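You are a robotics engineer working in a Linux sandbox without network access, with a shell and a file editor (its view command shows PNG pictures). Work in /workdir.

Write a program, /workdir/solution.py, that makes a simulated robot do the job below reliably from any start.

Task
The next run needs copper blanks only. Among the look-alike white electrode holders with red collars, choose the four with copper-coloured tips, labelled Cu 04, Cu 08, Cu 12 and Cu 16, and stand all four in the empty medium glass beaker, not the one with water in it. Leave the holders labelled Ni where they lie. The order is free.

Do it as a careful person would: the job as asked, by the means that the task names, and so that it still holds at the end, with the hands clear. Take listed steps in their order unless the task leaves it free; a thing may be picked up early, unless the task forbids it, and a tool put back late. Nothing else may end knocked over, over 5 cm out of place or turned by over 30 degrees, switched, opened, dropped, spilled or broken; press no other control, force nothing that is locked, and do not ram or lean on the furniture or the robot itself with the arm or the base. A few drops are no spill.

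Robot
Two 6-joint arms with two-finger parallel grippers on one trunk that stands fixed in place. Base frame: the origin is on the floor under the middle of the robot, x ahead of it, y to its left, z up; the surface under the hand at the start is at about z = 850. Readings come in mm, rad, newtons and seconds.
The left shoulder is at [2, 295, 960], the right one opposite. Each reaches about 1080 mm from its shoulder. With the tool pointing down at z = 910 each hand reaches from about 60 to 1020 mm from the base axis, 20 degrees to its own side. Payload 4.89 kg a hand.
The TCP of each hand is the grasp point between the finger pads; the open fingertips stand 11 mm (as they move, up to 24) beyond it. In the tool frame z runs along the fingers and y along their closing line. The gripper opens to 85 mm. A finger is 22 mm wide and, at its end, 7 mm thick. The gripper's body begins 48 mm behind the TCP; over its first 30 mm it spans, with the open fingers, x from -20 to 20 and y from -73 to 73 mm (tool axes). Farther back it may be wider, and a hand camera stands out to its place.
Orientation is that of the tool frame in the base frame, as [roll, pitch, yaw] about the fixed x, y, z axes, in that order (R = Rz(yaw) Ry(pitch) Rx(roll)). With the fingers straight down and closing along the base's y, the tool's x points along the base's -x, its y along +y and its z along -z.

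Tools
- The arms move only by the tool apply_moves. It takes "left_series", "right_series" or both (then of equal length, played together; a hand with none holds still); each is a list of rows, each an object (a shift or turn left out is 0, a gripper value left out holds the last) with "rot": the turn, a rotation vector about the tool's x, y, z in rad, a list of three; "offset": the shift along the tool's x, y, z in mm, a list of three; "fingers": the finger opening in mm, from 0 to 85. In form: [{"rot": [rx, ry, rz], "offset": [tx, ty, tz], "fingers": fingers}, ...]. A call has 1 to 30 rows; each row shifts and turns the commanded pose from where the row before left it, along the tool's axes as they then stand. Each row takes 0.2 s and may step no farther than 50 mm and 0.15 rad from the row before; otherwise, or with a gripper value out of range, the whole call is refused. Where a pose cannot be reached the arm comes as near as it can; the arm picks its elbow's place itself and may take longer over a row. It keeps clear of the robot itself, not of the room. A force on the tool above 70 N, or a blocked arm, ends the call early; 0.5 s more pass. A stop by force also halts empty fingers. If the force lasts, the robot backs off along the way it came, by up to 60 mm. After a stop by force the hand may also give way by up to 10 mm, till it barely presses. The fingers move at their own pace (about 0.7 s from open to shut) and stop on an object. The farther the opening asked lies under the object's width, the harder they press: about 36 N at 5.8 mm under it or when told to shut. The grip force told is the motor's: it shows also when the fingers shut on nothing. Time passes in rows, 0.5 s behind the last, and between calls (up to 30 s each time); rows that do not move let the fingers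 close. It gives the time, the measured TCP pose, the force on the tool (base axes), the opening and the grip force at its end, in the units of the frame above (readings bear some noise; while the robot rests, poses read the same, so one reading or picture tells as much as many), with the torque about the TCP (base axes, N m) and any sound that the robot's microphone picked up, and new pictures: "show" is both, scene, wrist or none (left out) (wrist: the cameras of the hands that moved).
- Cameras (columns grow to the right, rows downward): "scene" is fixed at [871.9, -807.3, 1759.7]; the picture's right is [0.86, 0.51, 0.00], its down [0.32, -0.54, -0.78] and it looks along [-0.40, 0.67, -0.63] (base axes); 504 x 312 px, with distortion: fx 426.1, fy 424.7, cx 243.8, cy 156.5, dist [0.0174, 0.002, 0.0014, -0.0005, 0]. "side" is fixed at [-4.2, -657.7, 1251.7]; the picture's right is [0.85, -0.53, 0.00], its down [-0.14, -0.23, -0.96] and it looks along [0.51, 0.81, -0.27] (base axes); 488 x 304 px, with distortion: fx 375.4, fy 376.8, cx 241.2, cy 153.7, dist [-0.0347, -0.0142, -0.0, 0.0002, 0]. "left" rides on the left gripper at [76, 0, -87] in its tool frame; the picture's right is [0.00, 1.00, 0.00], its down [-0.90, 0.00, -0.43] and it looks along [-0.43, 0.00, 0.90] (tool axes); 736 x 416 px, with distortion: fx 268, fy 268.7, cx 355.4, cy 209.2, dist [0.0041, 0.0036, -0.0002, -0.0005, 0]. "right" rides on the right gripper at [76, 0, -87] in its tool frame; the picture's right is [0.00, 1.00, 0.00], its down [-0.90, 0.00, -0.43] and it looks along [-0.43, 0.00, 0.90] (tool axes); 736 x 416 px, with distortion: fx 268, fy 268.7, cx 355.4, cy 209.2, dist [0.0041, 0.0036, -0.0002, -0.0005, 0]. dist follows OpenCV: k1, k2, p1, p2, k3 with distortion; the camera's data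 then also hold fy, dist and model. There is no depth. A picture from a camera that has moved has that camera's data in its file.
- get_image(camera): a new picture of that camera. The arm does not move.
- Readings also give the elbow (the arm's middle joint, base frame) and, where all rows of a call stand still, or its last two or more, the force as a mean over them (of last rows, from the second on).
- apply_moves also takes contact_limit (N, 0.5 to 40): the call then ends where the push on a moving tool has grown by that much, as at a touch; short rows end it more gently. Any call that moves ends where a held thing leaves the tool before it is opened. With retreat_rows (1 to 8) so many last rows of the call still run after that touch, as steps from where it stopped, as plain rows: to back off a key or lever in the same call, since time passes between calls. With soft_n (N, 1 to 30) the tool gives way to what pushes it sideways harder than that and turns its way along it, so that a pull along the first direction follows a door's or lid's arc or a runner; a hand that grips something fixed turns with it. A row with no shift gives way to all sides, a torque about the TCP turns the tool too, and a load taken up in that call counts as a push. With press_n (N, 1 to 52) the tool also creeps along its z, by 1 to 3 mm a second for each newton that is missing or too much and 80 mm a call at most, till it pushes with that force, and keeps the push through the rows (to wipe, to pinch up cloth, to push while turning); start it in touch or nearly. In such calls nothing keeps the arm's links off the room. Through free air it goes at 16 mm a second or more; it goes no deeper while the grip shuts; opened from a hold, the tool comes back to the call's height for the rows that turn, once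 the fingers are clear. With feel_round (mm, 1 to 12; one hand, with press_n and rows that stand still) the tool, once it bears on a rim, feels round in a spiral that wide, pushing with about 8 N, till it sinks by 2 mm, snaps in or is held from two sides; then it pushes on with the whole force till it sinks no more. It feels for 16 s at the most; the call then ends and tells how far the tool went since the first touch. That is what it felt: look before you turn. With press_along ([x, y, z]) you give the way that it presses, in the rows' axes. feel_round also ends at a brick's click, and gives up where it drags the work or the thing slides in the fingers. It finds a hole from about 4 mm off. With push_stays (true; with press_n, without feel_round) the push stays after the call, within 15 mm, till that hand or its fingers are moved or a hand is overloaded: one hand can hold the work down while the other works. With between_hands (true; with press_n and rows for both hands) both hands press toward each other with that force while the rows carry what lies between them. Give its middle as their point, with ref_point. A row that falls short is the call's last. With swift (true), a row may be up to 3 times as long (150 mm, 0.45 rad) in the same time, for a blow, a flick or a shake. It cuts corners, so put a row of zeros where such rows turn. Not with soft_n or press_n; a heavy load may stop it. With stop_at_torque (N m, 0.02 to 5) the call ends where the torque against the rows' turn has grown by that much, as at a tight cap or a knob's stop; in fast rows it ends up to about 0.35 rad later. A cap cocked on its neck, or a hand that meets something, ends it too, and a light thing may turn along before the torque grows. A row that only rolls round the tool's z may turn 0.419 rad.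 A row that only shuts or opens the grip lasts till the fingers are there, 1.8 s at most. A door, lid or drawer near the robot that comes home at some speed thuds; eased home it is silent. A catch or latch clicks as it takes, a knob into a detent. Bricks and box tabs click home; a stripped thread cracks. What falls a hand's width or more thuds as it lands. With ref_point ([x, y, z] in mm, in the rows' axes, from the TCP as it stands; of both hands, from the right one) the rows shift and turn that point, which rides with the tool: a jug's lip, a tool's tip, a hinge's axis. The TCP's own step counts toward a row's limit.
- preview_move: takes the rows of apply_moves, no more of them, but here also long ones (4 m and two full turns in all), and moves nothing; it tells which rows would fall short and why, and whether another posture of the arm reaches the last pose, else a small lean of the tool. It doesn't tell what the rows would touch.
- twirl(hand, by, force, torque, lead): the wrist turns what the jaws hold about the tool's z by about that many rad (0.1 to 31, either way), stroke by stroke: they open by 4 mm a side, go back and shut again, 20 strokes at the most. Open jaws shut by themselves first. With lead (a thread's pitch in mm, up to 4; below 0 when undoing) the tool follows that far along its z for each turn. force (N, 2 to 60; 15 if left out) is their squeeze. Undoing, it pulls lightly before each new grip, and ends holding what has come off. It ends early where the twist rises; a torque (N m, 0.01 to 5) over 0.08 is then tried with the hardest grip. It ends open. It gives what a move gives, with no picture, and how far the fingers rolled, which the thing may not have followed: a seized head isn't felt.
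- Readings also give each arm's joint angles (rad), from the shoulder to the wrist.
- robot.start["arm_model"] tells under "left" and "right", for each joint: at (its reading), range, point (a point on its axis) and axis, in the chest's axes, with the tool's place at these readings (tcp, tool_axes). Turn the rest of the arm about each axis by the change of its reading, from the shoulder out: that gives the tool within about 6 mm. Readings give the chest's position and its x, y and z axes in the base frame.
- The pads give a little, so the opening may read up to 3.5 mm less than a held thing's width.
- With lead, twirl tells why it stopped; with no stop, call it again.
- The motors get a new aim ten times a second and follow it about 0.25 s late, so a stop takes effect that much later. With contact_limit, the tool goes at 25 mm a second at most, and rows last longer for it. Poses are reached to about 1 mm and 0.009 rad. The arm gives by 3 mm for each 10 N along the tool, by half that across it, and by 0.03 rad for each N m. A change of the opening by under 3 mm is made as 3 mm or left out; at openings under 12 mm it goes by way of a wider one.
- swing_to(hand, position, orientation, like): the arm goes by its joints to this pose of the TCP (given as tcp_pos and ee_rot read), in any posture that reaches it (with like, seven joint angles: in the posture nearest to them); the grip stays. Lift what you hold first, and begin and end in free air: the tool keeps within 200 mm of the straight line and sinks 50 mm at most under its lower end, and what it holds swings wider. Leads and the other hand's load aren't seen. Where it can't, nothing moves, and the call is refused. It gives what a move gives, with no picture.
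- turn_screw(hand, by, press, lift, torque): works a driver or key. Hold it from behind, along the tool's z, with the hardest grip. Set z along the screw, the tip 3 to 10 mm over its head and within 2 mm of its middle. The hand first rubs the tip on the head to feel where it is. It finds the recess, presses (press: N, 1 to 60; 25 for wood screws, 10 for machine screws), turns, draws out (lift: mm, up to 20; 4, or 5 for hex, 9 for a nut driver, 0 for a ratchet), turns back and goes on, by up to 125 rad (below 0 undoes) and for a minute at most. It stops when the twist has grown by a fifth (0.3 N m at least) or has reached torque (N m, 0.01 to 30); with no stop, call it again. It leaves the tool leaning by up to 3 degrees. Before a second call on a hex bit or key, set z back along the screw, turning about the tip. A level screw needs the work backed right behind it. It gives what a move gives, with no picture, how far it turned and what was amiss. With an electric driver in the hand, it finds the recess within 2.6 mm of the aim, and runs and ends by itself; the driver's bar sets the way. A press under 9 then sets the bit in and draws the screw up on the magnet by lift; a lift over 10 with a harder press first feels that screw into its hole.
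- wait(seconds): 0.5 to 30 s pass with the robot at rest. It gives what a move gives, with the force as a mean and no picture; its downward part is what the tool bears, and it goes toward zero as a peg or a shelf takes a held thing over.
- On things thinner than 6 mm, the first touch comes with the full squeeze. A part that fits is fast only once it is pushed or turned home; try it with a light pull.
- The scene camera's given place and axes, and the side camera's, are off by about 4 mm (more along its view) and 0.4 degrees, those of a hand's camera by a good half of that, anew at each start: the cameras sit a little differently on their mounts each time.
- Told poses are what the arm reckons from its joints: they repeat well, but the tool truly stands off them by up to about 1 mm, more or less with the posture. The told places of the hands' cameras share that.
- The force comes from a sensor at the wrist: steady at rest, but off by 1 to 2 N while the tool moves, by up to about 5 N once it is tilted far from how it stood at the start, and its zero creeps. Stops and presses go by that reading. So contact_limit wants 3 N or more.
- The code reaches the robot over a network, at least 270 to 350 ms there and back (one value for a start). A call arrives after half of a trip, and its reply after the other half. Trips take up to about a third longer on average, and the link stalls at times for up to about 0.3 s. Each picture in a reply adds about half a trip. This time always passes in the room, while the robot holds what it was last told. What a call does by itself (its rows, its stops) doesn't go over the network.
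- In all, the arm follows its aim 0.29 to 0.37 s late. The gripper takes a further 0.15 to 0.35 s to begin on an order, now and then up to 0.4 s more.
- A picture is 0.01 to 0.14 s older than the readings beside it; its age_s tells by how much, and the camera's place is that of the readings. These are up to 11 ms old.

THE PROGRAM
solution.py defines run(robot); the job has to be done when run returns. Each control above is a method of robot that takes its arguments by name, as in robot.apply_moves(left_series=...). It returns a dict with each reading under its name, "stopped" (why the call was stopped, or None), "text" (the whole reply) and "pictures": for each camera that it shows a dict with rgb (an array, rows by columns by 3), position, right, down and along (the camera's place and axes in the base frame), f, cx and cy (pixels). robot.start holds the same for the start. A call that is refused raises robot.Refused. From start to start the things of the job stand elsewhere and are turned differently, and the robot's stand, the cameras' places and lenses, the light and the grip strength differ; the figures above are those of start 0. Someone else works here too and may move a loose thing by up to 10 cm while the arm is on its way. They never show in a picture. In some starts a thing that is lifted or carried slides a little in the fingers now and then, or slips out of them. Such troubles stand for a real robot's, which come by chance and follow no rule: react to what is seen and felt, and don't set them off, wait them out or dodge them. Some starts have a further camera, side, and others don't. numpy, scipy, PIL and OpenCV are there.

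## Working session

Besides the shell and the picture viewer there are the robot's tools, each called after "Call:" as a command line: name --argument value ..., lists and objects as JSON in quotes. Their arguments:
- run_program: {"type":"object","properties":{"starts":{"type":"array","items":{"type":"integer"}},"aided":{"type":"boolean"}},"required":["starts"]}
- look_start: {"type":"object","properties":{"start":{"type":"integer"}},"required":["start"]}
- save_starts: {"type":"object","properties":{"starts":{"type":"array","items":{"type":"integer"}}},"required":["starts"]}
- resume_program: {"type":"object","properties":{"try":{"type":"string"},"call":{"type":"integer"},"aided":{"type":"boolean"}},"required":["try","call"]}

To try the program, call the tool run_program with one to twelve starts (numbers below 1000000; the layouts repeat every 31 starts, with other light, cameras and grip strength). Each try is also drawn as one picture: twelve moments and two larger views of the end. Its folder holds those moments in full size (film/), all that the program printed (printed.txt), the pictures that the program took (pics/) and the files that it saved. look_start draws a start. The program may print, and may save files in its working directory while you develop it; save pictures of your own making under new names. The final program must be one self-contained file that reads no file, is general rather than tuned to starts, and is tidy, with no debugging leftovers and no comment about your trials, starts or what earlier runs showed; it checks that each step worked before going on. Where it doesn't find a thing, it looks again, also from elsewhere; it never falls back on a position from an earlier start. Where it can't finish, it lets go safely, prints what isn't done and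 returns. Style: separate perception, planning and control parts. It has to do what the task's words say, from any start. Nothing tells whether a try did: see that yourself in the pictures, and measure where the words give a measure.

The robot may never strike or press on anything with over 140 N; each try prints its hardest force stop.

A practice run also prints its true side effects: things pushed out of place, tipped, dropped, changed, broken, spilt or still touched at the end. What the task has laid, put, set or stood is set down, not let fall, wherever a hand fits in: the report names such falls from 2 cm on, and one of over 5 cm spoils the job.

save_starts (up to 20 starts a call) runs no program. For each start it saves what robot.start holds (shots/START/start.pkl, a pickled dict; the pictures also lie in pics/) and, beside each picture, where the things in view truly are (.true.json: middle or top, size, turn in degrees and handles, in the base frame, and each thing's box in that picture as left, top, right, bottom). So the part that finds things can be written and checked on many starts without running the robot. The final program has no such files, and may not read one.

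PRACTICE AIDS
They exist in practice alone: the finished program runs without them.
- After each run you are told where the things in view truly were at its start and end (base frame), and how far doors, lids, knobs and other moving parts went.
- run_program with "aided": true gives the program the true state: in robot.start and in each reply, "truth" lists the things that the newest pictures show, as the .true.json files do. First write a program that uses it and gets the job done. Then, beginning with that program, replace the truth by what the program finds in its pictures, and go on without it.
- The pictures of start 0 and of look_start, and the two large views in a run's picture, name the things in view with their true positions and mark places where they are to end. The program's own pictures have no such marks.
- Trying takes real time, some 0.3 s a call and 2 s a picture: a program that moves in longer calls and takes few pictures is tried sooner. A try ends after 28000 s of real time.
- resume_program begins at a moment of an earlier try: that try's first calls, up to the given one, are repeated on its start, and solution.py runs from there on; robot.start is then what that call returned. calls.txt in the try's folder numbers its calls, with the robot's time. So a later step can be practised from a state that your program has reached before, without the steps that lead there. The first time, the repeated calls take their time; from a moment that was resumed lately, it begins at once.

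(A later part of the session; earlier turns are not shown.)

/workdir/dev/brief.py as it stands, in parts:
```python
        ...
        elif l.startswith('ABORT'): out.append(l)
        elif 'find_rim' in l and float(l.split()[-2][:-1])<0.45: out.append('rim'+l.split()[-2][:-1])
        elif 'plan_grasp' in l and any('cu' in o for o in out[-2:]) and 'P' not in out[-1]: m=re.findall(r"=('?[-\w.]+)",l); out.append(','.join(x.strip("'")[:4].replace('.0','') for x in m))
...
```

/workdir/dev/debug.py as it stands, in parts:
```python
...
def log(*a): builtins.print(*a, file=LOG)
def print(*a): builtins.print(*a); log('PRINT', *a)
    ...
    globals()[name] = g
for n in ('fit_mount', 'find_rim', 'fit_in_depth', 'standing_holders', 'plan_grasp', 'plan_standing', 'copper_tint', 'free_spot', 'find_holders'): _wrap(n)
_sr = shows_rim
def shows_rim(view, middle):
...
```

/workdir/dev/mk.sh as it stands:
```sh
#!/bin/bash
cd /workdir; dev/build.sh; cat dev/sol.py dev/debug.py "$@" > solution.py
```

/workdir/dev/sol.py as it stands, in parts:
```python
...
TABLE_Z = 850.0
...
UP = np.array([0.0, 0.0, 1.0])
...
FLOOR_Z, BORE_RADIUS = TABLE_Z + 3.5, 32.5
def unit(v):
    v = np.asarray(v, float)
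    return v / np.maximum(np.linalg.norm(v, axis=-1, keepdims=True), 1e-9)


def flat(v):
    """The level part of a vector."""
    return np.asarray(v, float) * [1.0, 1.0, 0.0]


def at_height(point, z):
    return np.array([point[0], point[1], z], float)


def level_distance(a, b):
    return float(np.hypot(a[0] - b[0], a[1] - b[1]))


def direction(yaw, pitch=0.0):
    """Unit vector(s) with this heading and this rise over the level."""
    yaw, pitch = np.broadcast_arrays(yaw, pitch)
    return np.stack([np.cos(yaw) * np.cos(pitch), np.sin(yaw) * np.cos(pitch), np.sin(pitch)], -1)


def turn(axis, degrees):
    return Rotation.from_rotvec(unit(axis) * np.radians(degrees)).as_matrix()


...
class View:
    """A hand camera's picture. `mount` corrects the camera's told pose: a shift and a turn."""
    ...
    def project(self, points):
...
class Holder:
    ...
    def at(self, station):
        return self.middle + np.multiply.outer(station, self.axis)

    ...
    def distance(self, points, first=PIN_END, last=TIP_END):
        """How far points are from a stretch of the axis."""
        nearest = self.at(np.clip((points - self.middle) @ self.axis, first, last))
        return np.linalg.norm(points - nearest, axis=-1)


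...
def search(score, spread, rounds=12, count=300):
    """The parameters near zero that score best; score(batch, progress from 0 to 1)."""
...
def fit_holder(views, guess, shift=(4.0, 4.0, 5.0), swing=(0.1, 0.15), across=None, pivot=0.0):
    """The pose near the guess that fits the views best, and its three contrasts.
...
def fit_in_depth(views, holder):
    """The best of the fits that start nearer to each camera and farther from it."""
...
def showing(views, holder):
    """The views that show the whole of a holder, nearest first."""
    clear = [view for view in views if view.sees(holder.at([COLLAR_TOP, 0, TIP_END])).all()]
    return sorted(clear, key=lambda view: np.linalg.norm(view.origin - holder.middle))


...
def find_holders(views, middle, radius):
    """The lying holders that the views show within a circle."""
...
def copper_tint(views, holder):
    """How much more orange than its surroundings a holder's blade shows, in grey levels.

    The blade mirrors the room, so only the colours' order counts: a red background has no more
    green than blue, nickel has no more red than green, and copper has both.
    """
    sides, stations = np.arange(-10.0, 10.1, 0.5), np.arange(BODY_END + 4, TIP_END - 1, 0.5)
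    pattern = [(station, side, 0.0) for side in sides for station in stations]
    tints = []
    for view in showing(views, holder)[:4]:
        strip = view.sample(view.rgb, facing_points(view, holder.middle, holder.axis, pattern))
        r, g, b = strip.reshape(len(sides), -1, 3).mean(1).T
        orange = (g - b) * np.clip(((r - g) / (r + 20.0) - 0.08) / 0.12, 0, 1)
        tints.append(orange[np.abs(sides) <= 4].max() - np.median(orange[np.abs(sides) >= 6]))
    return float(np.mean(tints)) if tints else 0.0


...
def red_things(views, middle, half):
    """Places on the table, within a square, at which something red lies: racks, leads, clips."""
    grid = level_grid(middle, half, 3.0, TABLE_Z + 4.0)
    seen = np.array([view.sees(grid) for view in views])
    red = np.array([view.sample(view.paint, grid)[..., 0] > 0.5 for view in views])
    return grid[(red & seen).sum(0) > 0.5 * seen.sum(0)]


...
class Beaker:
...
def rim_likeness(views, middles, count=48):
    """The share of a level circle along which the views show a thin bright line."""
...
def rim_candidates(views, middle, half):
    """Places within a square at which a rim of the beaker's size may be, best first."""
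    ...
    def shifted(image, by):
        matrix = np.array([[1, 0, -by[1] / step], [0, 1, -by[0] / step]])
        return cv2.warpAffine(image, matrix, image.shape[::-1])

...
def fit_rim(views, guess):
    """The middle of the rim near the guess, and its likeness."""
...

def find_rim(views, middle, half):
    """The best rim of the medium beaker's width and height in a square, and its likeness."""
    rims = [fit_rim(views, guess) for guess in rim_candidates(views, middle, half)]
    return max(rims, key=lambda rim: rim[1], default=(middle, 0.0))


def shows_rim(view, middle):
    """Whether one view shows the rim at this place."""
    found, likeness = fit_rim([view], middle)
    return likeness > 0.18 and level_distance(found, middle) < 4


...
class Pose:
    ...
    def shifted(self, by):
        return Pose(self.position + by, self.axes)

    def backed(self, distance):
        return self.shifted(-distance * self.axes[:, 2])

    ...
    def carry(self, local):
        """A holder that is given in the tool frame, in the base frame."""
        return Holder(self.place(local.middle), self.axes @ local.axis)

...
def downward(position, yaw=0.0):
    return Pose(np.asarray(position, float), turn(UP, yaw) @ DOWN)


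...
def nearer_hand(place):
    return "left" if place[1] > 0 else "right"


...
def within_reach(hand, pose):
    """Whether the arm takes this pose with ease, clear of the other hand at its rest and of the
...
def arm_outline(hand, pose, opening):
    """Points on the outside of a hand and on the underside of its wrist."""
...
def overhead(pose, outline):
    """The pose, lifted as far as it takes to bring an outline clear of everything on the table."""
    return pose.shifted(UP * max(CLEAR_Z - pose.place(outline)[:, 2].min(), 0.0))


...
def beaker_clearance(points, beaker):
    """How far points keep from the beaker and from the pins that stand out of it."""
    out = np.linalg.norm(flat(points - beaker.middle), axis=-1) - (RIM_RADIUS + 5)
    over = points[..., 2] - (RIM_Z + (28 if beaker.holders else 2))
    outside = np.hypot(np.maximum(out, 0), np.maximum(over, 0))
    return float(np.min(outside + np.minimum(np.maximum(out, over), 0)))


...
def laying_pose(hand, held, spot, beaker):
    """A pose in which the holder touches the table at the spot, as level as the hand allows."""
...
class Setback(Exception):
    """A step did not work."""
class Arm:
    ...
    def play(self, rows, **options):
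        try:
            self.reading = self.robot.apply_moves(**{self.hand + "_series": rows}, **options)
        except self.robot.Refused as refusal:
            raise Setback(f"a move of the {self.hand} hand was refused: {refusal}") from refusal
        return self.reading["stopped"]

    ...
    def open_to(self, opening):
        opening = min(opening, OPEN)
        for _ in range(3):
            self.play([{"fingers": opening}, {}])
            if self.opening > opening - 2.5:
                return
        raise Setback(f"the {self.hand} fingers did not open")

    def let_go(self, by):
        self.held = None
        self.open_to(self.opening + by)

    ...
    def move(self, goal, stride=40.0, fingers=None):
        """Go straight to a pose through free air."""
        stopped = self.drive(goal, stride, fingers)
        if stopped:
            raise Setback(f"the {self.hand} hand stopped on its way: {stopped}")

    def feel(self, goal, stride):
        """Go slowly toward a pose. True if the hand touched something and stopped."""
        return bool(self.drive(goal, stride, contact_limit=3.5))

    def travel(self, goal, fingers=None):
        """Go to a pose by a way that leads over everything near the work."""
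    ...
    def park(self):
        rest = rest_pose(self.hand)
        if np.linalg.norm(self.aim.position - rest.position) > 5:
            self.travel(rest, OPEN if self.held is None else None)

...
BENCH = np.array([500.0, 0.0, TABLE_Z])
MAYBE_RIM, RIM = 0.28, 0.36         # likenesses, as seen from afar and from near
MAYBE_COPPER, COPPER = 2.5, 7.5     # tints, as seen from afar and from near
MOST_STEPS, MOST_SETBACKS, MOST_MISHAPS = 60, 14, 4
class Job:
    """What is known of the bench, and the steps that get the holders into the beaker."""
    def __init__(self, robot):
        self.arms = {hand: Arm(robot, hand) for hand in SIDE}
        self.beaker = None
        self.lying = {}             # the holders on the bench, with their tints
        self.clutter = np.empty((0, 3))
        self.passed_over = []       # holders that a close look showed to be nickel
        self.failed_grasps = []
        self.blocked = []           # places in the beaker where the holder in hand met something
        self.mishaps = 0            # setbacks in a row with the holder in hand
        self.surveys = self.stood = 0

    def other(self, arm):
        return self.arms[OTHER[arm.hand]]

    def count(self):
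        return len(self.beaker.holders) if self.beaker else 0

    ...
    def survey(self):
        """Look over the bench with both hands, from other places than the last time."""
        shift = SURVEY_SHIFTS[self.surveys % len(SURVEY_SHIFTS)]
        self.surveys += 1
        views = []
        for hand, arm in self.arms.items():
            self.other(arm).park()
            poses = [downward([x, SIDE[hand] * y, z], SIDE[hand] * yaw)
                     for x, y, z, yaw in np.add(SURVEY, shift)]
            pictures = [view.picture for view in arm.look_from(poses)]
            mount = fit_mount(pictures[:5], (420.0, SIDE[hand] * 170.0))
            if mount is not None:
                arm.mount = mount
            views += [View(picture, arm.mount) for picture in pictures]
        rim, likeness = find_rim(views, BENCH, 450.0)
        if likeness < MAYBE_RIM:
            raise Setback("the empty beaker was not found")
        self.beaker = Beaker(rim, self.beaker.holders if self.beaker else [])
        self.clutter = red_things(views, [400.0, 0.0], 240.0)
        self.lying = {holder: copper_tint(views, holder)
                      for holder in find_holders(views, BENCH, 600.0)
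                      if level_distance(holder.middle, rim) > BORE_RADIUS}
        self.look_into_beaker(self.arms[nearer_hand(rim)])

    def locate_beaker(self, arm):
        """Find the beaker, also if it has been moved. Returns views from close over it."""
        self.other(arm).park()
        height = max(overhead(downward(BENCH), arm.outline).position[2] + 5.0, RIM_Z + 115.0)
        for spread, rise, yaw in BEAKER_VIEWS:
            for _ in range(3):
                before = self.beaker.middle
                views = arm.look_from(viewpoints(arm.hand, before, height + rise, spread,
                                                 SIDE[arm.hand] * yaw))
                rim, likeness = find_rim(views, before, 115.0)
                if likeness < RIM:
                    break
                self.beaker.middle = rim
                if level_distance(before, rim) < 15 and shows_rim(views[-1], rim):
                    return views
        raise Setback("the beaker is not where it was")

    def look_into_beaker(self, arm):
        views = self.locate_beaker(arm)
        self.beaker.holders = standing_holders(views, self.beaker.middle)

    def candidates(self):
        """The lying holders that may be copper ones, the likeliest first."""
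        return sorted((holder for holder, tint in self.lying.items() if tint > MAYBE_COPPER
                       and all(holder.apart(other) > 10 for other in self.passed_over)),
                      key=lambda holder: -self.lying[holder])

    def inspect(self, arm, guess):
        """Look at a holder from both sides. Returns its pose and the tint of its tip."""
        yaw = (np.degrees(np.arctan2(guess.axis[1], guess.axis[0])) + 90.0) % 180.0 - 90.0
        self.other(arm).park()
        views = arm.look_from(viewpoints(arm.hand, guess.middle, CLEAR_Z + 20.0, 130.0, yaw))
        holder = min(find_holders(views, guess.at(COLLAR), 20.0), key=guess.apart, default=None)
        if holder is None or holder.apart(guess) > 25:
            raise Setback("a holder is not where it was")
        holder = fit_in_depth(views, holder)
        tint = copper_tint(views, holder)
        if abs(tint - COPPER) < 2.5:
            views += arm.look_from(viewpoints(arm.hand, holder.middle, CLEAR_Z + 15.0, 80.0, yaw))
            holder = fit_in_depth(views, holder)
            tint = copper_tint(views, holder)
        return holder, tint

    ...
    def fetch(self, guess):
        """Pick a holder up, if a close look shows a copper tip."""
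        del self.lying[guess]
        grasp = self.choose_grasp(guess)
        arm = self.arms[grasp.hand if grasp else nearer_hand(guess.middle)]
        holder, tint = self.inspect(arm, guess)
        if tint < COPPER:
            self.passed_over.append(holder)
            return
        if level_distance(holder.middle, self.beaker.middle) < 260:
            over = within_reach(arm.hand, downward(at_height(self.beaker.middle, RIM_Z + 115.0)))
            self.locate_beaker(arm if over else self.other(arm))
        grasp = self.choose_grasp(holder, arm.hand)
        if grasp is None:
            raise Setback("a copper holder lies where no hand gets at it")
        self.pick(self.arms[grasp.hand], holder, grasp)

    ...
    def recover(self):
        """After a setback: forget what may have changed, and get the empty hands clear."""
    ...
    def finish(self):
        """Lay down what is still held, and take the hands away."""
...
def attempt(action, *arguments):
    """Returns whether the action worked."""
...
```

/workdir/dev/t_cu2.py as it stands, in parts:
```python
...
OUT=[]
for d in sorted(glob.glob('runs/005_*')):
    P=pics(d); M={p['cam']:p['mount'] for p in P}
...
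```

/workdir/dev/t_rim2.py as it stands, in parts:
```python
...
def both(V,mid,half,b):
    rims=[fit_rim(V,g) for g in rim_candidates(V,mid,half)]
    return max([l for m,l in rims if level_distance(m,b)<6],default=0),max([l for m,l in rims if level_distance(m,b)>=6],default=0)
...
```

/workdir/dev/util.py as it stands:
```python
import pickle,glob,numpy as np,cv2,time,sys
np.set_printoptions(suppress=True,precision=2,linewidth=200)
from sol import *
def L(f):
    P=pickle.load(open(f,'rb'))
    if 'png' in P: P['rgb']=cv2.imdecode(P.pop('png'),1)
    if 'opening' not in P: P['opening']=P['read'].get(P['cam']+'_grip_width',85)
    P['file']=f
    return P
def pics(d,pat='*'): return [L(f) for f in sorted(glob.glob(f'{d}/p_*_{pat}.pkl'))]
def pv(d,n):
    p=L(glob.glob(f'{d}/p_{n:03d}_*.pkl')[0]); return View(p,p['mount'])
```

Call:
run_program --starts '[62,63,66,72]' --aided true

```text
start 62: the program ran to its end; ended at 980 s after 459 calls; force stops 0; side effects: none; picture: runs/011_start62/film.png
truly, at the start (base frame, mm): electrode holder middle [431.0, 190.0, 856.0], turned -90.0 degrees; medium beaker middle [496.0, 49.0, 898.0], turned 55.0 degrees; electrode holder middle [371.0, -130.0, 856.0], turned -90.0 degrees; electrode holder middle [660.0, 100.0, 870.0], turned -90.0 degrees; electrode holder middle [660.0, -116.0, 870.0], turned -90.0 degrees; red crocodile clip middle [471.0, -221.0, 855.0], turned 0.0 degrees; electrode holder middle [371.0, 330.0, 856.0], turned -90.0 degrees; electrode holder middle [660.0, -8.0, 870.0], turned -90.0 degrees; stirring speed knob middle [711.0, 357.0, 922.0], turned to 0.0 degrees (shut 0.0, open 280.0); purge tube connector middle [779.0, 380.0, 1019.0], turned -90.0 degrees
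truly, at the end (base frame, mm): electrode holder middle [516.0, 44.0, 913.0], turned -10.0 degrees; medium beaker middle [497.0, 49.0, 898.0], turned 55.0 degrees; electrode holder middle [477.0, 52.0, 913.0], turned 170.0 degrees; electrode holder middle [492.0, 29.0, 913.0], turned -10.0 degrees; electrode holder middle [502.0, 68.0, 913.0], turned -100.0 degrees; electrode holder middle [371.0, 330.0, 856.0], turned -90.0 degrees; red crocodile clip middle [471.0, -221.0, 855.0], turned 0.0 degrees; red lead middle [545.0, -412.0, 852.0]
truly, parts that move: stirring speed knob turns from 0 (shut) to 280 (open) degrees: 0 at the start, 0 to 0 on the way, 0 at the end; heat knob turns from 0 (shut) to 280 (open) degrees: 0 at the start, 0 to 0 on the way, 0 at the end; potentiostat power button slides from 0 (shut) to 2 (open) mm: -0 at the start, -0 to -0 on the way, -0 at the end; potentiostat run button slides from 0 (shut) to 2 (open) mm: -0 at the start, -0 to -0 on the way, -0 at the end; clamp thumb screw turns from 0 (shut) to 180 (open) degrees: 0 at the start, 0 to 0 on the way, 0 at the end; boss head clamp slides from -40 (shut) to 60 (open) mm: -0 at the start, -0 to -0 on the way, -0 at the end; air valve lever turns from 0 (shut) to 90 (open) degrees: 0 at the start, 0 to 0 on the way, 0 at the end
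Setback: the right hand stopped on its way: the held thing left the tool.
Setback: the right hand stopped on its way: the held thing left the tool.
Setback: the left hand stopped on its way: the held thing left the tool.
Done: 4 copper holders stand in the beaker.

start 63: the program ran to its end; ended at 892 s after 445 calls; force stops 0; side effects: none; picture: runs/011_start63/film.png
truly, at the start (base frame, mm): electrode holder middle [481.0, 190.0, 856.0], turned -90.0 degrees; medium beaker middle [546.0, -38.0, 898.0], turned 27.0 degrees; electrode holder middle [421.0, -130.0, 856.0], turned -90.0 degrees; electrode holder middle [710.0, 100.0, 870.0], turned -90.0 degrees; electrode holder middle [710.0, -116.0, 870.0], turned -90.0 degrees; red crocodile clip middle [521.0, -221.0, 855.0], turned 0.0 degrees; electrode holder middle [421.0, 330.0, 856.0], turned -90.0 degrees; red lead middle [595.0, -412.0, 852.0]; webcam middle [739.0, -398.0, 909.0], turned -90.0 degrees
truly, at the end (base frame, mm): electrode holder middle [533.0, -55.0, 912.0], turned -7.0 degrees; medium beaker middle [546.0, -39.0, 898.0], turned 27.0 degrees; electrode holder middle [558.0, -43.0, 910.0], turned 170.0 degrees; electrode holder middle [534.0, -21.0, 913.0], turned -150.0 degrees; electrode holder middle [561.0, -24.0, 913.0], turned 50.0 degrees; electrode holder middle [421.0, 330.0, 856.0], turned -90.0 degrees; red crocodile clip middle [521.0, -221.0, 855.0], turned 0.0 degrees; red lead middle [595.0, -412.0, 852.0]
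truly, parts that move: stirring speed knob turns from 0 (shut) to 280 (open) degrees: 0 at the start, 0 to 0 on the way, 0 at the end; heat knob turns from 0 (shut) to 280 (open) degrees: 0 at the start, 0 to 0 on the way, 0 at the end; potentiostat power button slides from 0 (shut) to 2 (open) mm: -0 at the start, -0 to -0 on the way, -0 at the end; potentiostat run button slides from 0 (shut) to 2 (open) mm: -0 at the start, -0 to -0 on the way, -0 at the end; clamp thumb screw turns from 0 (shut) to 180 (open) degrees: 0 at the start, 0 to 0 on the way, 0 at the end; boss head clamp slides from -40 (shut) to 60 (open) mm: -0 at the start, -0 to -0 on the way, -0 at the end
Setback: the left hand stopped on its way: the held thing left the tool.
Setback: the right hand stopped on its way: the held thing left the tool.
Setback: the holder slipped out of the left hand.
Setback: the left hand stopped on its way: the held thing left the tool.
Setback: a holder is not where it was.
Done: 4 copper holders stand in the beaker.

start 66: the program ran to its end; ended at 1024 s after 495 calls; force stops 0; side effects: none; picture: runs/011_start66/film.png
truly, at the start (base frame, mm): electrode holder middle [431.0, 140.0, 856.0], turned -90.0 degrees; medium beaker middle [501.0, -98.0, 898.0], turned -132.0 degrees; electrode holder middle [371.0, -180.0, 856.0], turned -90.0 degrees; electrode holder middle [660.0, 50.0, 870.0], turned -90.0 degrees; electrode holder middle [660.0, -166.0, 870.0], turned -90.0 degrees; webcam middle [689.0, -448.0, 909.0], turned -90.0 degrees; red crocodile clip middle [471.0, -271.0, 855.0], turned 0.0 degrees; paper strip middle [647.0, -118.0, 850.0], its own corners [[619.0, 154.0, 850.0], [618.0, -391.0, 850.0], [676.0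, -391.0, 850.0], [677.0, 154.0, 850.0]], 100% lying open; red lead middle [545.0, -462.0, 852.0]; electrode holder middle [371.0, 280.0, 856.0], turned -90.0 degrees; electrode holder middle [660.0, -58.0, 870.0], turned -90.0 degrees; paper strip middle [771.0, -130.0, 850.0], its own corners [[745.0, 142.0, 850.0], [744.0, -403.0, 850.0], [798.0, -403.0, 850.0], [799.0, 142.0, 850.0]], 100% lying open; potentiostat power button middle [789.0, -493.0, 904.0], slid to -0.0 (shut 0.0, open 2.0); stirring speed knob middle [711.0, 307.0, 922.0], turned to 0.0 degrees (shut 0.0, open 280.0); purge tube connector middle [779.0, 330.0, 1019.0], turned -90.0 degrees; potentiostat run button middle [789.0, -525.0, 904.0], slid to -0.0 (shut 0.0, open 2.0)
truly, at the end (base frame, mm): electrode holder middle [518.0, -111.0, 913.0], turned -50.0 degrees; medium beaker middle [502.0, -98.0, 898.0], turned -132.0 degrees; electrode holder middle [512.0, -96.0, 909.0], turned -65.0 degrees; electrode holder middle [505.0, -77.0, 913.0], turned 80.0 degrees; electrode holder middle [486.0, -85.0, 913.0], turned -129.0 degrees; electrode holder middle [371.0, 280.0, 856.0], turned -90.0 degrees; red crocodile clip middle [471.0, -271.0, 855.0], turned 0.0 degrees; red lead middle [545.0, -462.0, 852.0]
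truly, parts that move: potentiostat power button slides from 0 (shut) to 2 (open) mm: -0 at the start, -0 to -0 on the way, -0 at the end; stirring speed knob turns from 0 (shut) to 280 (open) degrees: 0 at the start, 0 to 0 on the way, 0 at the end; potentiostat run button slides from 0 (shut) to 2 (open) mm: -0 at the start, -0 to -0 on the way, -0 at the end; heat knob turns from 0 (shut) to 280 (open) degrees: 0 at the start, 0 to 0 on the way, 0 at the end; boss head clamp slides from -40 (shut) to 60 (open) mm: -0 at the start, -0 to -0 on the way, -0 at the end; clamp thumb screw turns from 0 (shut) to 180 (open) degrees: 0 at the start, 0 to 0 on the way, 0 at the end
Setback: the left hand stopped on its way: the held thing left the tool.
Setback: the left hand stopped on its way: the held thing left the tool.
Setback: the left hand stopped on its way: the held thing left the tool.
Setback: the right hand stopped on its way: the held thing left the tool.
Done: 4 copper holders stand in the beaker.

start 72: the program ran to its end; ended at 524 s after 253 calls; force stops 0; side effects: none; picture: runs/011_start72/film.png
truly, at the start (base frame, mm): electrode holder middle [431.0, 190.0, 856.0], turned -90.0 degrees; medium beaker middle [490.0, 7.0, 898.0], turned 33.0 degrees; electrode holder middle [371.0, -130.0, 856.0], turned -90.0 degrees; electrode holder middle [660.0, 100.0, 870.0], turned -90.0 degrees; electrode holder middle [660.0, -116.0, 870.0], turned -90.0 degrees; purge tube connector middle [779.0, 380.0, 1019.0], turned -90.0 degrees; stirring speed knob middle [711.0, 357.0, 922.0], turned to 0.0 degrees (shut 0.0, open 280.0); electrode holder middle [371.0, 330.0, 856.0], turned -90.0 degrees; heat knob middle [711.0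, 403.0, 922.0], turned to 0.0 degrees (shut 0.0, open 280.0); red crocodile clip middle [471.0, -221.0, 855.0], turned 0.0 degrees; green crocodile clip middle [814.0, 328.0, 998.0], turned -90.0 degrees; purge tube middle [814.0, 427.0, 1049.0]; cell cap middle [845.0, 380.0, 1024.0], turned -90.0 degrees; glass cell middle [858.0, 373.0, 988.0], turned -90.0 degrees; vent tube connector middle [845.0, 417.0, 1004.0], turned -90.0 degrees; air valve lever middle [899.0, 303.0, 1360.0], turned to 0.0 degrees (shut 0.0, open 90.0)
truly, at the end (base frame, mm): electrode holder middle [456.0, 84.0, 912.0], turned 80.0 degrees; medium beaker middle [453.0, 65.0, 898.0], turned 34.0 degrees; electrode holder middle [433.0, 68.0, 913.0], turned 170.0 degrees; electrode holder middle [472.0, 62.0, 913.0], turned -10.0 degrees; electrode holder middle [450.0, 45.0, 913.0], turned -100.0 degrees; electrode holder middle [371.0, 330.0, 856.0], turned -90.0 degrees; red crocodile clip middle [471.0, -221.0, 855.0], turned 0.0 degrees; red lead middle [545.0, -412.0, 852.0]
truly, parts that move: stirring speed knob turns from 0 (shut) to 280 (open) degrees: 0 at the start, 0 to 0 on the way, 0 at the end; heat knob turns from 0 (shut) to 280 (open) degrees: 0 at the start, 0 to 0 on the way, 0 at the end; air valve lever turns from 0 (shut) to 90 (open) degrees: 0 at the start, 0 to 0 on the way, 0 at the end; potentiostat power button slides from 0 (shut) to 2 (open) mm: -0 at the start, -0 to -0 on the way, -0 at the end; potentiostat run button slides from 0 (shut) to 2 (open) mm: -0 at the start, -0 to -0 on the way, -0 at the end
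Done: 4 copper holders stand in the beaker.
```

```bash
cd /workdir; python3 dev/brief.py runs/011_* | sed 's/Setback: //g; s/the held thing left the tool/LEFT/g'
```

```text
runs/011_start62 
  SURVEY n0 
  P cu18.66 righ,1,0,0,30 H S n0 room4.3/inf touch3.89 n1 
  P cu16.54 left,1,0,0,30 H S <DROP right stand w 2.0 [ 351.  -30. 1053.]> {266.1 heard: thud, thud} <the right hand stopped on its way: LEFT.> REC 
  SURVEY rim0.43 n1 
  P cu16.95 righ,1,0,0,30 <DROP right fetch w 9.7 [350. -15. 904.]> <the right hand stopped on its way: LEFT.> REC 
  SURVEY n1 
  P cu28.08 righ,1,0,0,30 H S n1 room4.3/18.9 touch4.53 n2 
  P cu13.84 righ,1,0,-3,30 H S n2 room4.3/9.6 touch4.46 n3 
  P cu13.60 left,1,0,-3,30 <DROP left fetch w 9.7 [661. 102. 989.]> {763.9 heard: thud} <the left hand stopped on its way: LEFT.> REC 
  SURVEY n3 
  P cu20.50 left,1,20,-3,30 H S n3 room4.3/5.2 touch4.68 n4 <Done: 4 copper holders stand in the beaker.> tilts 7 6 6 7
runs/011_start63 
  SURVEY n0 
  P cu13.94 left,1,0,-3,30 H <DROP left hand_over w 9.6 [ 649.   82. 1020.]> {127.9 heard: thud} <the left hand stopped on its way: LEFT.> REC 
  SURVEY n0 
  P cu14.75 righ,1,0,0,30 <DROP right fetch w 9.6 [ 421. -132.  859.]> <the right hand stopped on its way: LEFT.> REC H d[-2,0,5] S n0 room4.3/inf <DROP left stand w 2.0 [524. -34. 980.]> touch46.02 <the holder slipped out of the left hand.> REC 
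  SURVEY rim0.44 n1 
  P cu15.94 left,1,10,0,30 H d[-1,0,5] S n1 room4.0/5.4 slid-2.4 touch6.63 n2 
  P cu15.45 righ,1,0,-3,30 H S <DROP left stand w 2.0 [ 380.   -0. 1037.]> {567.1 heard: thud, thud} <the left hand stopped on its way: LEFT.> REC 
  SURVEY rim0.38 n2 
  P cu14.93 righ,1,0,0,30 H S n2 room4.6/3.8 touch5.84 n3 
  P cu16.76 left,1,0,0,30 H S n3 room4.0/4.3 touch3.85 n4 
  P cu0.00 
  P <a holder is not where it was.> REC <Done: 4 copper holders stand in the beaker.> tilts 10 18 5 5
runs/011_start66 
  SURVEY n0 
  P cu15.98 left,1,0,-3,30 H <DROP left hand_over w 9.7 [ 659.   49. 1017.]> {129.7 heard: thud, thud} <the left hand stopped on its way: LEFT.> REC 
  SURVEY n0 
  P cu15.59 righ,1,0,0,30 H S <DROP left stand w 1.9 [ 524.  -38. 1049.]> {293.6 heard: thud} <the left hand stopped on its way: LEFT.> REC 
  SURVEY n0 
  P cu34.52 righ,1,0,7,30 H S n0 room4.3/inf <DROP left stand w 1.9 [ 485. -112. 1045.]> <the left hand stopped on its way: LEFT.> REC 
  SURVEY rim0.44 n1 
  P cu13.78 righ,1,0,-3,30 H <DROP right hand_over w 9.7 [ 661. -166. 1010.]> {594.4 heard: thud} <the right hand stopped on its way: LEFT.> REC 
  SURVEY n1 
  P cu17.83 righ,1,0,0,30 H S n1 room4.6/5.0 touch3.63 n2 
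  P cu9.59 cu8.91 left,1,0,0,30 H S n2 room4.3/2.5 touch4.31 n3 
  P cu14.87 left,1,0,0,30 H S n3 room3.8/1.7 touch4.88 n4 
  P cu0.00 <Done: 4 copper holders stand in the beaker.> tilts 5 24 5 5
runs/011_start72 
  SURVEY n0 
  P BEAKER(-38,58) cu20.06 righ,1,0,0,30 H S n0 room4.3/inf touch6.12 n1 
  P cu13.43 left,1,0,-3,30 H S n1 room4.3/17.3 touch6.72 n2 
  P cu15.44 righ,1,0,-3,30 H S n2 room4.3/6.5 touch5.66 n3 
  P cu16.04 left,1,0,0,30 H S n3 room4.3/9.7 touch7.06 n4 <Done: 4 copper holders stand in the beaker.> tilts 8 7 7 7
```

```bash
cd /workdir && cat > dev/tints.py <<'E'
from util import *
import re
ims=[]
for d in sys.argv[2:]:
    Lg=open(d+'/log.txt').read().split('\n'); ns=[]
    for i,l in enumerate(Lg):
        if l.startswith('FETCH'): ns=[]
        if l.startswith('   pic'): ns.append(int(l.split()[1]))
        if l.startswith('   lying'): print('   ',[x for x in eval(l[8:]) if x[1]>2 or x[0][0]<800])
        if 'fit_in_depth' in l and not Lg[i+2].startswith('   pic') or 'fit_in_depth' in l and not any('fit_in_depth' in x for x in Lg[i+1:i+8]):
            m=re.search(r'H\(\[(.*?)\] \[(.*?)\]',l); h=Holder(np.array(m.group(1).split(),float),unit(np.array(m.group(2).split(),float)))
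            V=[pv(d,n) for n in ns]; t=copper_tint(V,h)
            if t<float(sys.argv[1]):
                print(d,ns,h.middle,h.axis,round(t,1),[round(copper_tint([v],h),1) for v in V])
                for v in V:
                    c=v.project(h.at(30)); im=cv2.getRectSubPix(v.picture['rgb'],(75,100),(float(c[0]),float(c[1])))[:,:,::-1]
                    ims.append(cv2.resize(im,None,fx=4,fy=4,interpolation=cv2.INTER_CUBIC))
if ims:
    ims=(ims+[ims[0]*0]*3)[:(len(ims)+3)//4*4][:12]; cv2.imwrite('view/a.png',np.vstack([np.hstack(ims[k:k+4]) for k in range(0,len(ims),4)]))
E
python3 dev/tints.py 11 runs/011_start66 runs/011_start63
```

```text
    [([370, 279, 856], 0.0), ([429, 139, 856], 7.7), ([372, -180, 857], 7.6), ([660, -166, 869], 7.6), ([660, -58, 868], 2.7), ([660, 49, 869], 9.4), ([839, 23, 868], 3.1), ([838, -11, 870], 2.4), ([834, -47, 873], 3.7), ([839, -31, 868], 2.7)]
    [([430, 139, 854], 10.4), ([661, -166, 868], 7.4), ([372, -180, 856], 11.2), ([660, -58, 869], 0.7), ([370, 279, 855], 0.0), ([638, 43, 862], 7.1), ([836, 130, 868], 2.8), ([838, -118, 870], 4.3)]
    [([371, 279, 857], 0.0), ([660, -166, 869], 10.2), ([430, 139, 856], 8.5), ([660, -58, 869], 1.2), ([585, -39, 855], 32.9), ([637, 43, 861], 9.8), ([839, 113, 868], 2.1), ([838, -47, 871], 2.2)]
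    [([370, 279, 856], 0.0), ([429, 140, 856], 8.1), ([838, -118, 869], 2.2), ([661, -166, 868], 9.7), ([661, -58, 868], 2.4), ([833, 23, 874], 3.2), ([834, -11, 873], 2.6), ([837, -47, 870], 4.1), ([638, 43, 863], 8.8), ([833, 41, 875], 3.4), ([845, -31, 863], 2.4)]
    [([430, 140, 855], 6.7), ([660, -58, 869], 1.0), ([370, 279, 855], 0.0), ([638, 43, 863], 7.1), ([635, -158, 861], 16.0), ([836, 95, 869], 3.4)]
runs/011_start66 [135, 136, 137, 138] [636.7  43.9 862. ] [ 0.99 -0.08  0.14] 8.8 [6.0, 13.0, 4.7, 11.6]
runs/011_start66 [165, 166] [836.4  94.8 868.5] [-1.    0.01 -0.02] 0.0 [0.0, 0.0]
    [([422, 331, 856], 0.0), ([482, 190, 855], 7.3), ([420, -131, 857], 8.9), ([711, -117, 867], 6.9), ([711, 101, 868], 9.0), ([712, -8, 865], 0.2), ([887, 182, 872], 2.1), ([888, 110, 870], 3.0), ([886, 147, 873], 3.5), ([888, 164, 870], 3.2)]
    [([422, 331, 854], 0.0), ([422, -132, 854], 11.7), ([482, 191, 855], 7.9), ([713, -118, 866], 6.0), ([703, -8, 877], 1.8), ([678, 28, 858], 6.5)]
    [([482, 191, 856], 9.2), ([422, 330, 856], 0.0), ([890, -69, 868], 4.9), ([710, -9, 867], 1.0), ([710, -117, 868], 9.8), ([891, 2, 867], 2.2), ([679, 29, 856], 15.7)]
    [([422, 330, 857], 0.0), ([482, 191, 855], 5.7), ([377, -106, 855], 6.5), ([713, -9, 865], 0.2), ([889, 181, 870], 3.1), ([883, 147, 875], 2.8), ([901, 165, 858], 2.7)]
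runs/011_start63 [141, 142] [889.6 182.  867.1] [-1.   -0.   -0.03] 0.0 [0.0, 0.0]
```

View /workdir/view/a.png

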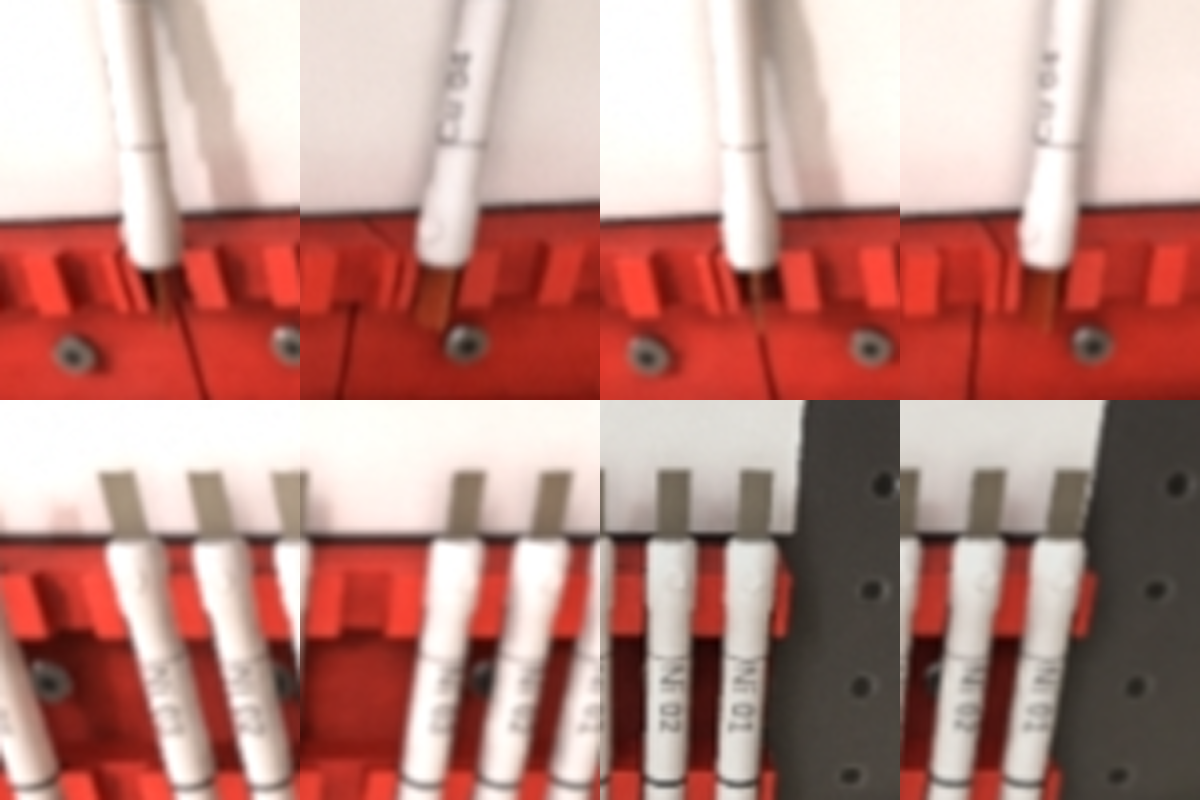

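```bash
cd /workdir && cat > dev/t_cu4.py <<'E'
from util import *
out=[]
for d in sorted(glob.glob('runs/005_*')):
    P=pics(d,'ins*hi*'); row=[]
    for k in (3,0,1,2,4,5):
        Q=[p for p in P if f'ins{k}' in p['file']]
        if len(Q)<2: row.append(None); continue
        V=[View(p,p['mount']) for p in Q]; h=fit_in_depth(V,Holder(Q[0]['c'],Q[0]['ax']))
        row.append([round(copper_tint([v],h),1) for v in V]); out+=[(k,v,h) for v in V]
    print(d[-2:],row)
for d in sorted(glob.glob('runs/00[6-9]_*')+glob.glob('runs/010_*')):
    P=[L(f) for f in sorted(glob.glob(d+'/p_0[0-7]?_*.pkl')) if 'pick' in f or 'fetch' in f]
    T=[np.array(t['centre']) for p in P for t in p['truth'] if t['name']=='electrode holder' and 650<t['centre'][0]<720 and t['centre'][2]<875 and t['centre'][1] in(-8,-58,42)]
    if not T: continue
    h=Holder(T[0],direction(0,0.33)); V=[View(p,p['mount']) for p in P if p['pose'][0][2]<1010 and p['pose'][0][2]>990 and level_distance(p['pose'][0],T[0])<260][:4]
    V=showing(V,h)
    if not V: continue
    r=[]
    for v in V:
        g=fit_holder([v],h,(2,2,1),(.02,.02))[0]; r.append((int(v.origin[1]-T[0][1]),round(copper_tint([v],g),1))); out.append((3,v,g))
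    print(d[5:],r)
ims=[]
for k,v,h in out:
    if k==3:
        c=v.project(h.at(50)); im=cv2.getRectSubPix(v.picture['rgb'],(25,30),(float(c[0]),float(c[1])))[:,:,::-1]; im=cv2.resize(im,None,fx=4,fy=4,interpolation=cv2.INTER_CUBIC); t=copper_tint([v],h)
        cv2.putText(im,'%.1f'%t,(2,115),0,.45,(0,255,255)); ims.append((-t,im))
a=[i for _,i in sorted(ims,key=lambda x:x[0])][:12]; ims=[]
for k,v,h in out:
    if k in(2,4):
        c=v.project(h.at(50)); im=cv2.getRectSubPix(v.picture['rgb'],(25,30),(float(c[0]),float(c[1])))[:,:,::-1]; im=cv2.resize(im,None,fx=4,fy=4,interpolation=cv2.INTER_CUBIC); t=copper_tint([v],h)
        cv2.putText(im,'%.1f'%t,(2,115),0,.45,(0,255,255)); ims.append((t,im))
b=[i for _,i in sorted(ims,key=lambda x:x[0])][:12]
cv2.imwrite('view/a.png',np.vstack([np.hstack(a),np.hstack(b)]))
E
python3 dev/t_cu4.py
```

```text
40 [[0.6, 4.3], [0.0, 0.0], [16.3, 12.0], [15.2, 20.3], [16.0, 20.8], [15.4, 12.8]]
41 [[-0.2, 3.1], [0.0, 0.0], [17.6, 16.7], [13.4, 11.3], [18.9, 22.1], [22.2, 19.0]]
42 [[0.5, 2.3], [0.0, 0.4], [15.5, 13.3], [13.3, 11.6], [14.5, 16.5], [15.6, 12.3]]
43 [[0.3, 3.6], [0.0, 0.0], [18.3, 16.1], [16.4, 20.1], [15.3, 17.4], [16.5, 13.1]]
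44 [[0.5, 4.3], [0.0, 0.0], [17.2, 14.3], [15.6, 15.4], [15.8, 18.4], [15.9, 14.6]]
45 [[0.9, 4.7], [0.0, 0.0], [15.3, 11.9], [16.3, 19.9], [13.4, 17.9], [16.9, 14.2]]
46 [None, [0.0, 1.0], [17.8, 13.6], None, [18.4, 18.9], [16.5, 13.5]]
48 [[0.3, 2.6], [0.0, 0.0], [19.1, 14.4], [14.1, 18.2], [14.7, 19.0], [13.9, 11.7]]
006_start0 [(24, 1.2), (-17, 1.3), (-235, -0.6), (243, 3.4)]
006_start46 [(-18, 0.5), (20, 2.1), (-239, 0.6), (241, 5.9)]
007_start102 [(-18, 1.3), (-238, 0.4), (241, 3.6)]
007_start13 [(-20, 2.0), (239, 5.2)]
007_start135 [(22, 1.5), (-20, 0.5), (-238, 1.5), (240, 4.0)]
007_start17 [(23, 2.4), (3, 1.8), (-236, 1.6)]
007_start3 [(23, 0.8), (-237, 0.5)]
007_start36 [(-22, 1.1), (21, 1.4), (-237, -0.0)]
007_start45 [(-20, 0.1), (23, 1.7), (238, 3.5), (-237, 1.4)]
007_start71 [(23, 1.2), (235, 4.4), (-237, -0.0)]
008_start13 [(20, 2.4), (-240, 0.0), (239, 5.4)]
008_start17 [(-23, 1.3), (22, 1.3), (-237, 0.7), (237, 3.9)]
009_start13 [(21, 2.4), (-239, 0.2), (239, 5.6)]
010_start3 [(22, 1.1), (-16, 0.4), (-236, 0.2)]
010_start33 [(-23, 0.8), (237, 4.0), (-238, 0.8)]
010_start38 [(20, 1.1), (-238, 0.3), (240, 6.7)]
010_start45 [(-20, 0.7), (24, 1.5), (240, 3.4), (-238, 0.6)]
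010_start67 [(24, 2.1), (-22, 2.6), (-235, 0.9)]
010_start77 [(23, 1.3), (-21, 0.6), (-235, 0.8), (238, 3.9)]
```

View /workdir/view/a.png

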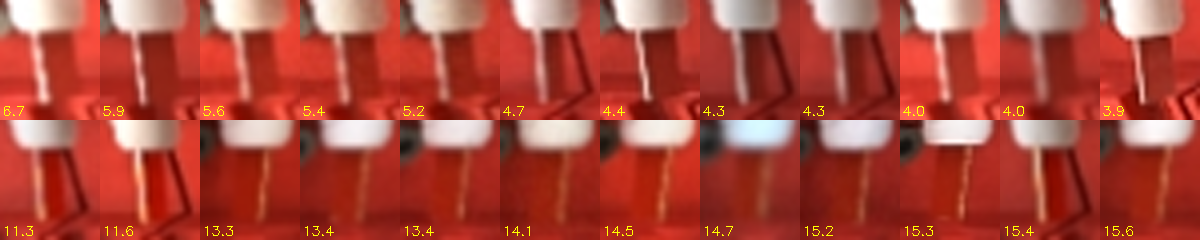

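```bash
cd /workdir && python3 - <<'E'
def sub(f,a,b):
    s=open(f).read(); assert s.count(a)==1,(f,a); open(f,'w').write(s.replace(a,b))
f='src/c_holders.py'
sub(f,'''and copper has both.
''','''and copper has both. The best view
    counts most, since another may show the blade edge on.
''')
sub(f,'float(np.mean(tints)) if tints','float(np.mean(tints) + np.max(tints)) / 2 if tints')
f='src/e_beaker.py'
sub(f,'''def find_rim(views, middle, half):
    """The best rim of the medium beaker's width and height in a square, and its likeness."""
    rims = [fit_rim(views, guess) for guess in rim_candidates(views, middle, half)]
    return max(rims, key=lambda rim: rim[1], default=(middle, 0.0))
''','''def find_rims(views, middle, half, least):
    """The middles of rims of the medium beaker's width and height in a square, best first."""
    fits = [fit_rim(views, guess) for guess in rim_candidates(views, middle, half)]
    return [rim for rim, likeness in sorted(fits, key=lambda fit: -fit[1]) if likeness > least]
''')
f='src/n_job.py'
sub(f,'MAYBE_RIM, RIM = 0.28, 0.36 ','MAYBE_RIM, RIM = 0.22, 0.36 ')
sub(f,'MAYBE_COPPER, COPPER = 2.5, 7.5','MAYBE_COPPER, COPPER = 4.0, 7.5')
sub(f,'''        rim, likeness = find_rim(views, BENCH, 450.0)
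        if likeness < MAYBE_RIM:
            raise Setback("the empty beaker was not found")
        self.beaker = Beaker(rim, self.beaker.holders if self.beaker else [])
        self.clutter = red_things(views, [400.0, 0.0], 240.0)
        self.lying = {holder: copper_tint(views, holder)
                      for holder in find_holders(views, BENCH, 600.0)
                      if level_distance(holder.middle, rim) > BORE_RADIUS}
        self.look_into_beaker(self.arms[nearer_hand(rim)])
''','''        self.find_beaker(find_rims(views, BENCH, 450.0, MAYBE_RIM)[:2])
        self.clutter = red_things(views, [400.0, 0.0], 240.0)
        self.lying = {holder: copper_tint(views, holder)
                      for holder in find_holders(views, BENCH, 600.0)
                      if level_distance(holder.middle, self.beaker.middle) > BORE_RADIUS}

    def find_beaker(self, places):
        """Look closely for the beaker where it last was, and then at these places."""
        known = self.beaker
        for self.beaker in ([known] if known else []) + [Beaker(place) for place in places]:
            if attempt(self.look_into_beaker, self.arms[nearer_hand(self.beaker.middle)]):
                return
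        self.beaker = known
        raise Setback("the medium beaker was not found")
''')
sub(f,'''        for self.beaker in ([known] if known else []) + [Beaker(place) for place in places]:
            if attempt(self.look_into_beaker, self.arms[nearer_hand(self.beaker.middle)]):
''','''        for beaker in ([known] if known else []) + [Beaker(place) for place in places]:
            self.beaker = beaker
            if attempt(self.look_into_beaker, self.arms[nearer_hand(beaker.middle)]):
''')
sub(f,'''                rim, likeness = find_rim(views, before, 115.0)
                if likeness < RIM:
                    break
                self.beaker.middle = rim
                if level_distance(before, rim) < 15 and shows_rim(views[-1], rim):
                    return views
        raise Setback("the beaker is not where it was")''','''                rims = find_rims(views, before, 115.0, RIM)
                if not rims:
                    break
                self.beaker.middle = rims[0]
                if level_distance(before, rims[0]) < 15 and shows_rim(views[-1], rims[0]):
                    return views
        raise Setback("the beaker is not where it was expected")''')
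sub(f,'''        return sorted((holder for holder, tint in self.lying.items() if tint > MAYBE_COPPER
''','''        return sorted((holder for holder, tint in self.lying.items() if tint > self.least_tint
''')
sub(f,'''        self.failed_grasps = []
''','''        self.least_tint = MAYBE_COPPER      # that earns a holder a close look
        self.failed_grasps = []
''')
sub(f,'''Returns its pose and the tint of its tip."""''','''Returns its pose, if it is there, and its tint."""''')
sub(f,'''            raise Setback("a holder is not where it was")
''','''            return None, 0.0
''')
sub(f,'''        if tint < COPPER:
''','''        if holder is None:
            print("A holder is not where it was seen; it will be looked for again.")
            return
        if tint < COPPER:
''')
sub(f,'''                self.passed_over = []
                raise''','''                self.passed_over, self.least_tint = [], -np.inf
                raise''')
sub('dev/debug.py',"'find_rim',","'find_rims',")
sub('dev/debug.py',"_sr = shows_rim","""_fr = find_rims
def find_rims(views, *a):
    r = _fr(views, *a); log('   rimscore', [round(float(rim_likeness(views, m)), 2) for m in r]); return r
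_sr = shows_rim""")
sub('dev/brief.py',"elif 'find_rim' in l and float(l.split()[-2][:-1])<0.45: out.append('rim'+l.split()[-2][:-1])","elif 'rimscore' in l and (eval(l[11:])+[0])[0]<0.45: out.append('rim'+l[12:].replace(' ',''))")
E
cat > dev/x3.py <<'E'
# practice only: rearrange the bench first
_run3 = _run
def _run(robot):
    rng = np.random.default_rng(int(robot.start['pictures']['scene']['rgb'].sum()))
    job = Job(robot); job.survey(); b = job.beaker.middle
    for _ in range(1000):
        to = b + rng.uniform(70, 100) * direction(rng.normal(0, BIAS))
        if min(h.distance(at_height(to, h.middle[2])) for h in job.lying) > 47 and min(np.linalg.norm(flat(job.clutter - to), axis=1)) > 45: break
    arm = job.arms[nearer_hand(b + to)]; job.other(arm).park()
    p = downward(at_height(b, 952) + [0, 34, 0]); arm.travel(p, 30.0); arm.play([{"fingers": 0.0}, {}])
    arm.move(p.shifted(45 * UP), 10); arm.move(p.shifted(45 * UP + to - b), 10); arm.feel(p.shifted(to - b - UP), 2.5); arm.open_to(30); arm.move(arm.aim.shifted(70 * UP), 10)
    job.beaker.middle = to; log('PRINT MOVED beaker', b.round(), to.round())
    for h in list(rng.permutation(np.array(job.candidates()[:4], object)))[:2]:
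        if not attempt(job.fetch, h): job.recover(); break
        arm = [a for a in job.arms.values() if a.held is not None]
        if not arm: continue
        arm = arm[0]; rack = np.median([o.middle[0] for o in job.lying if o.middle[0] > 790]) - 162
        for _ in range(3000):
            spot = at_height(h.middle, TABLE_Z) + rng.uniform(30, 110) * direction(rng.uniform(-3.14, 3.14))
            p = laying_pose(arm.hand, arm.held, spot, job.beaker)
            if p is None: continue
            R = turn(UP, rng.uniform(-120, 120)); p = Pose(spot + R @ (p.position - spot), R @ p.axes); g = p.carry(arm.held); pts = g.at(np.linspace(-59, 59, 12))
            if within_reach(arm.hand, p) and beaker_clearance(np.vstack([pts, arm_outline(arm.hand, p, 24.0)]), job.beaker) > 0 and pts[:, 0].max() < rack - 5 and min(o.distance(pts).min() for o in job.lying) > 27: break
        arm.travel(overhead(p, arm.outline)); arm.feel(p.shifted(2 * UP), 4.0); arm.let_go(10); arm.move(arm.aim.backed(30), 10); job.lying[g] = 0
        log('PRINT MOVED holder', g.middle.round(), g.axis.round(1))
    job.finish(); robot.start = robot.wait(seconds=0.5)
    _run3(robot)
BIAS = 0.6
E
dev/mk.sh dev/x3.py; awk 'length>100' dev/sol.py
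```

```text
(no output)
```

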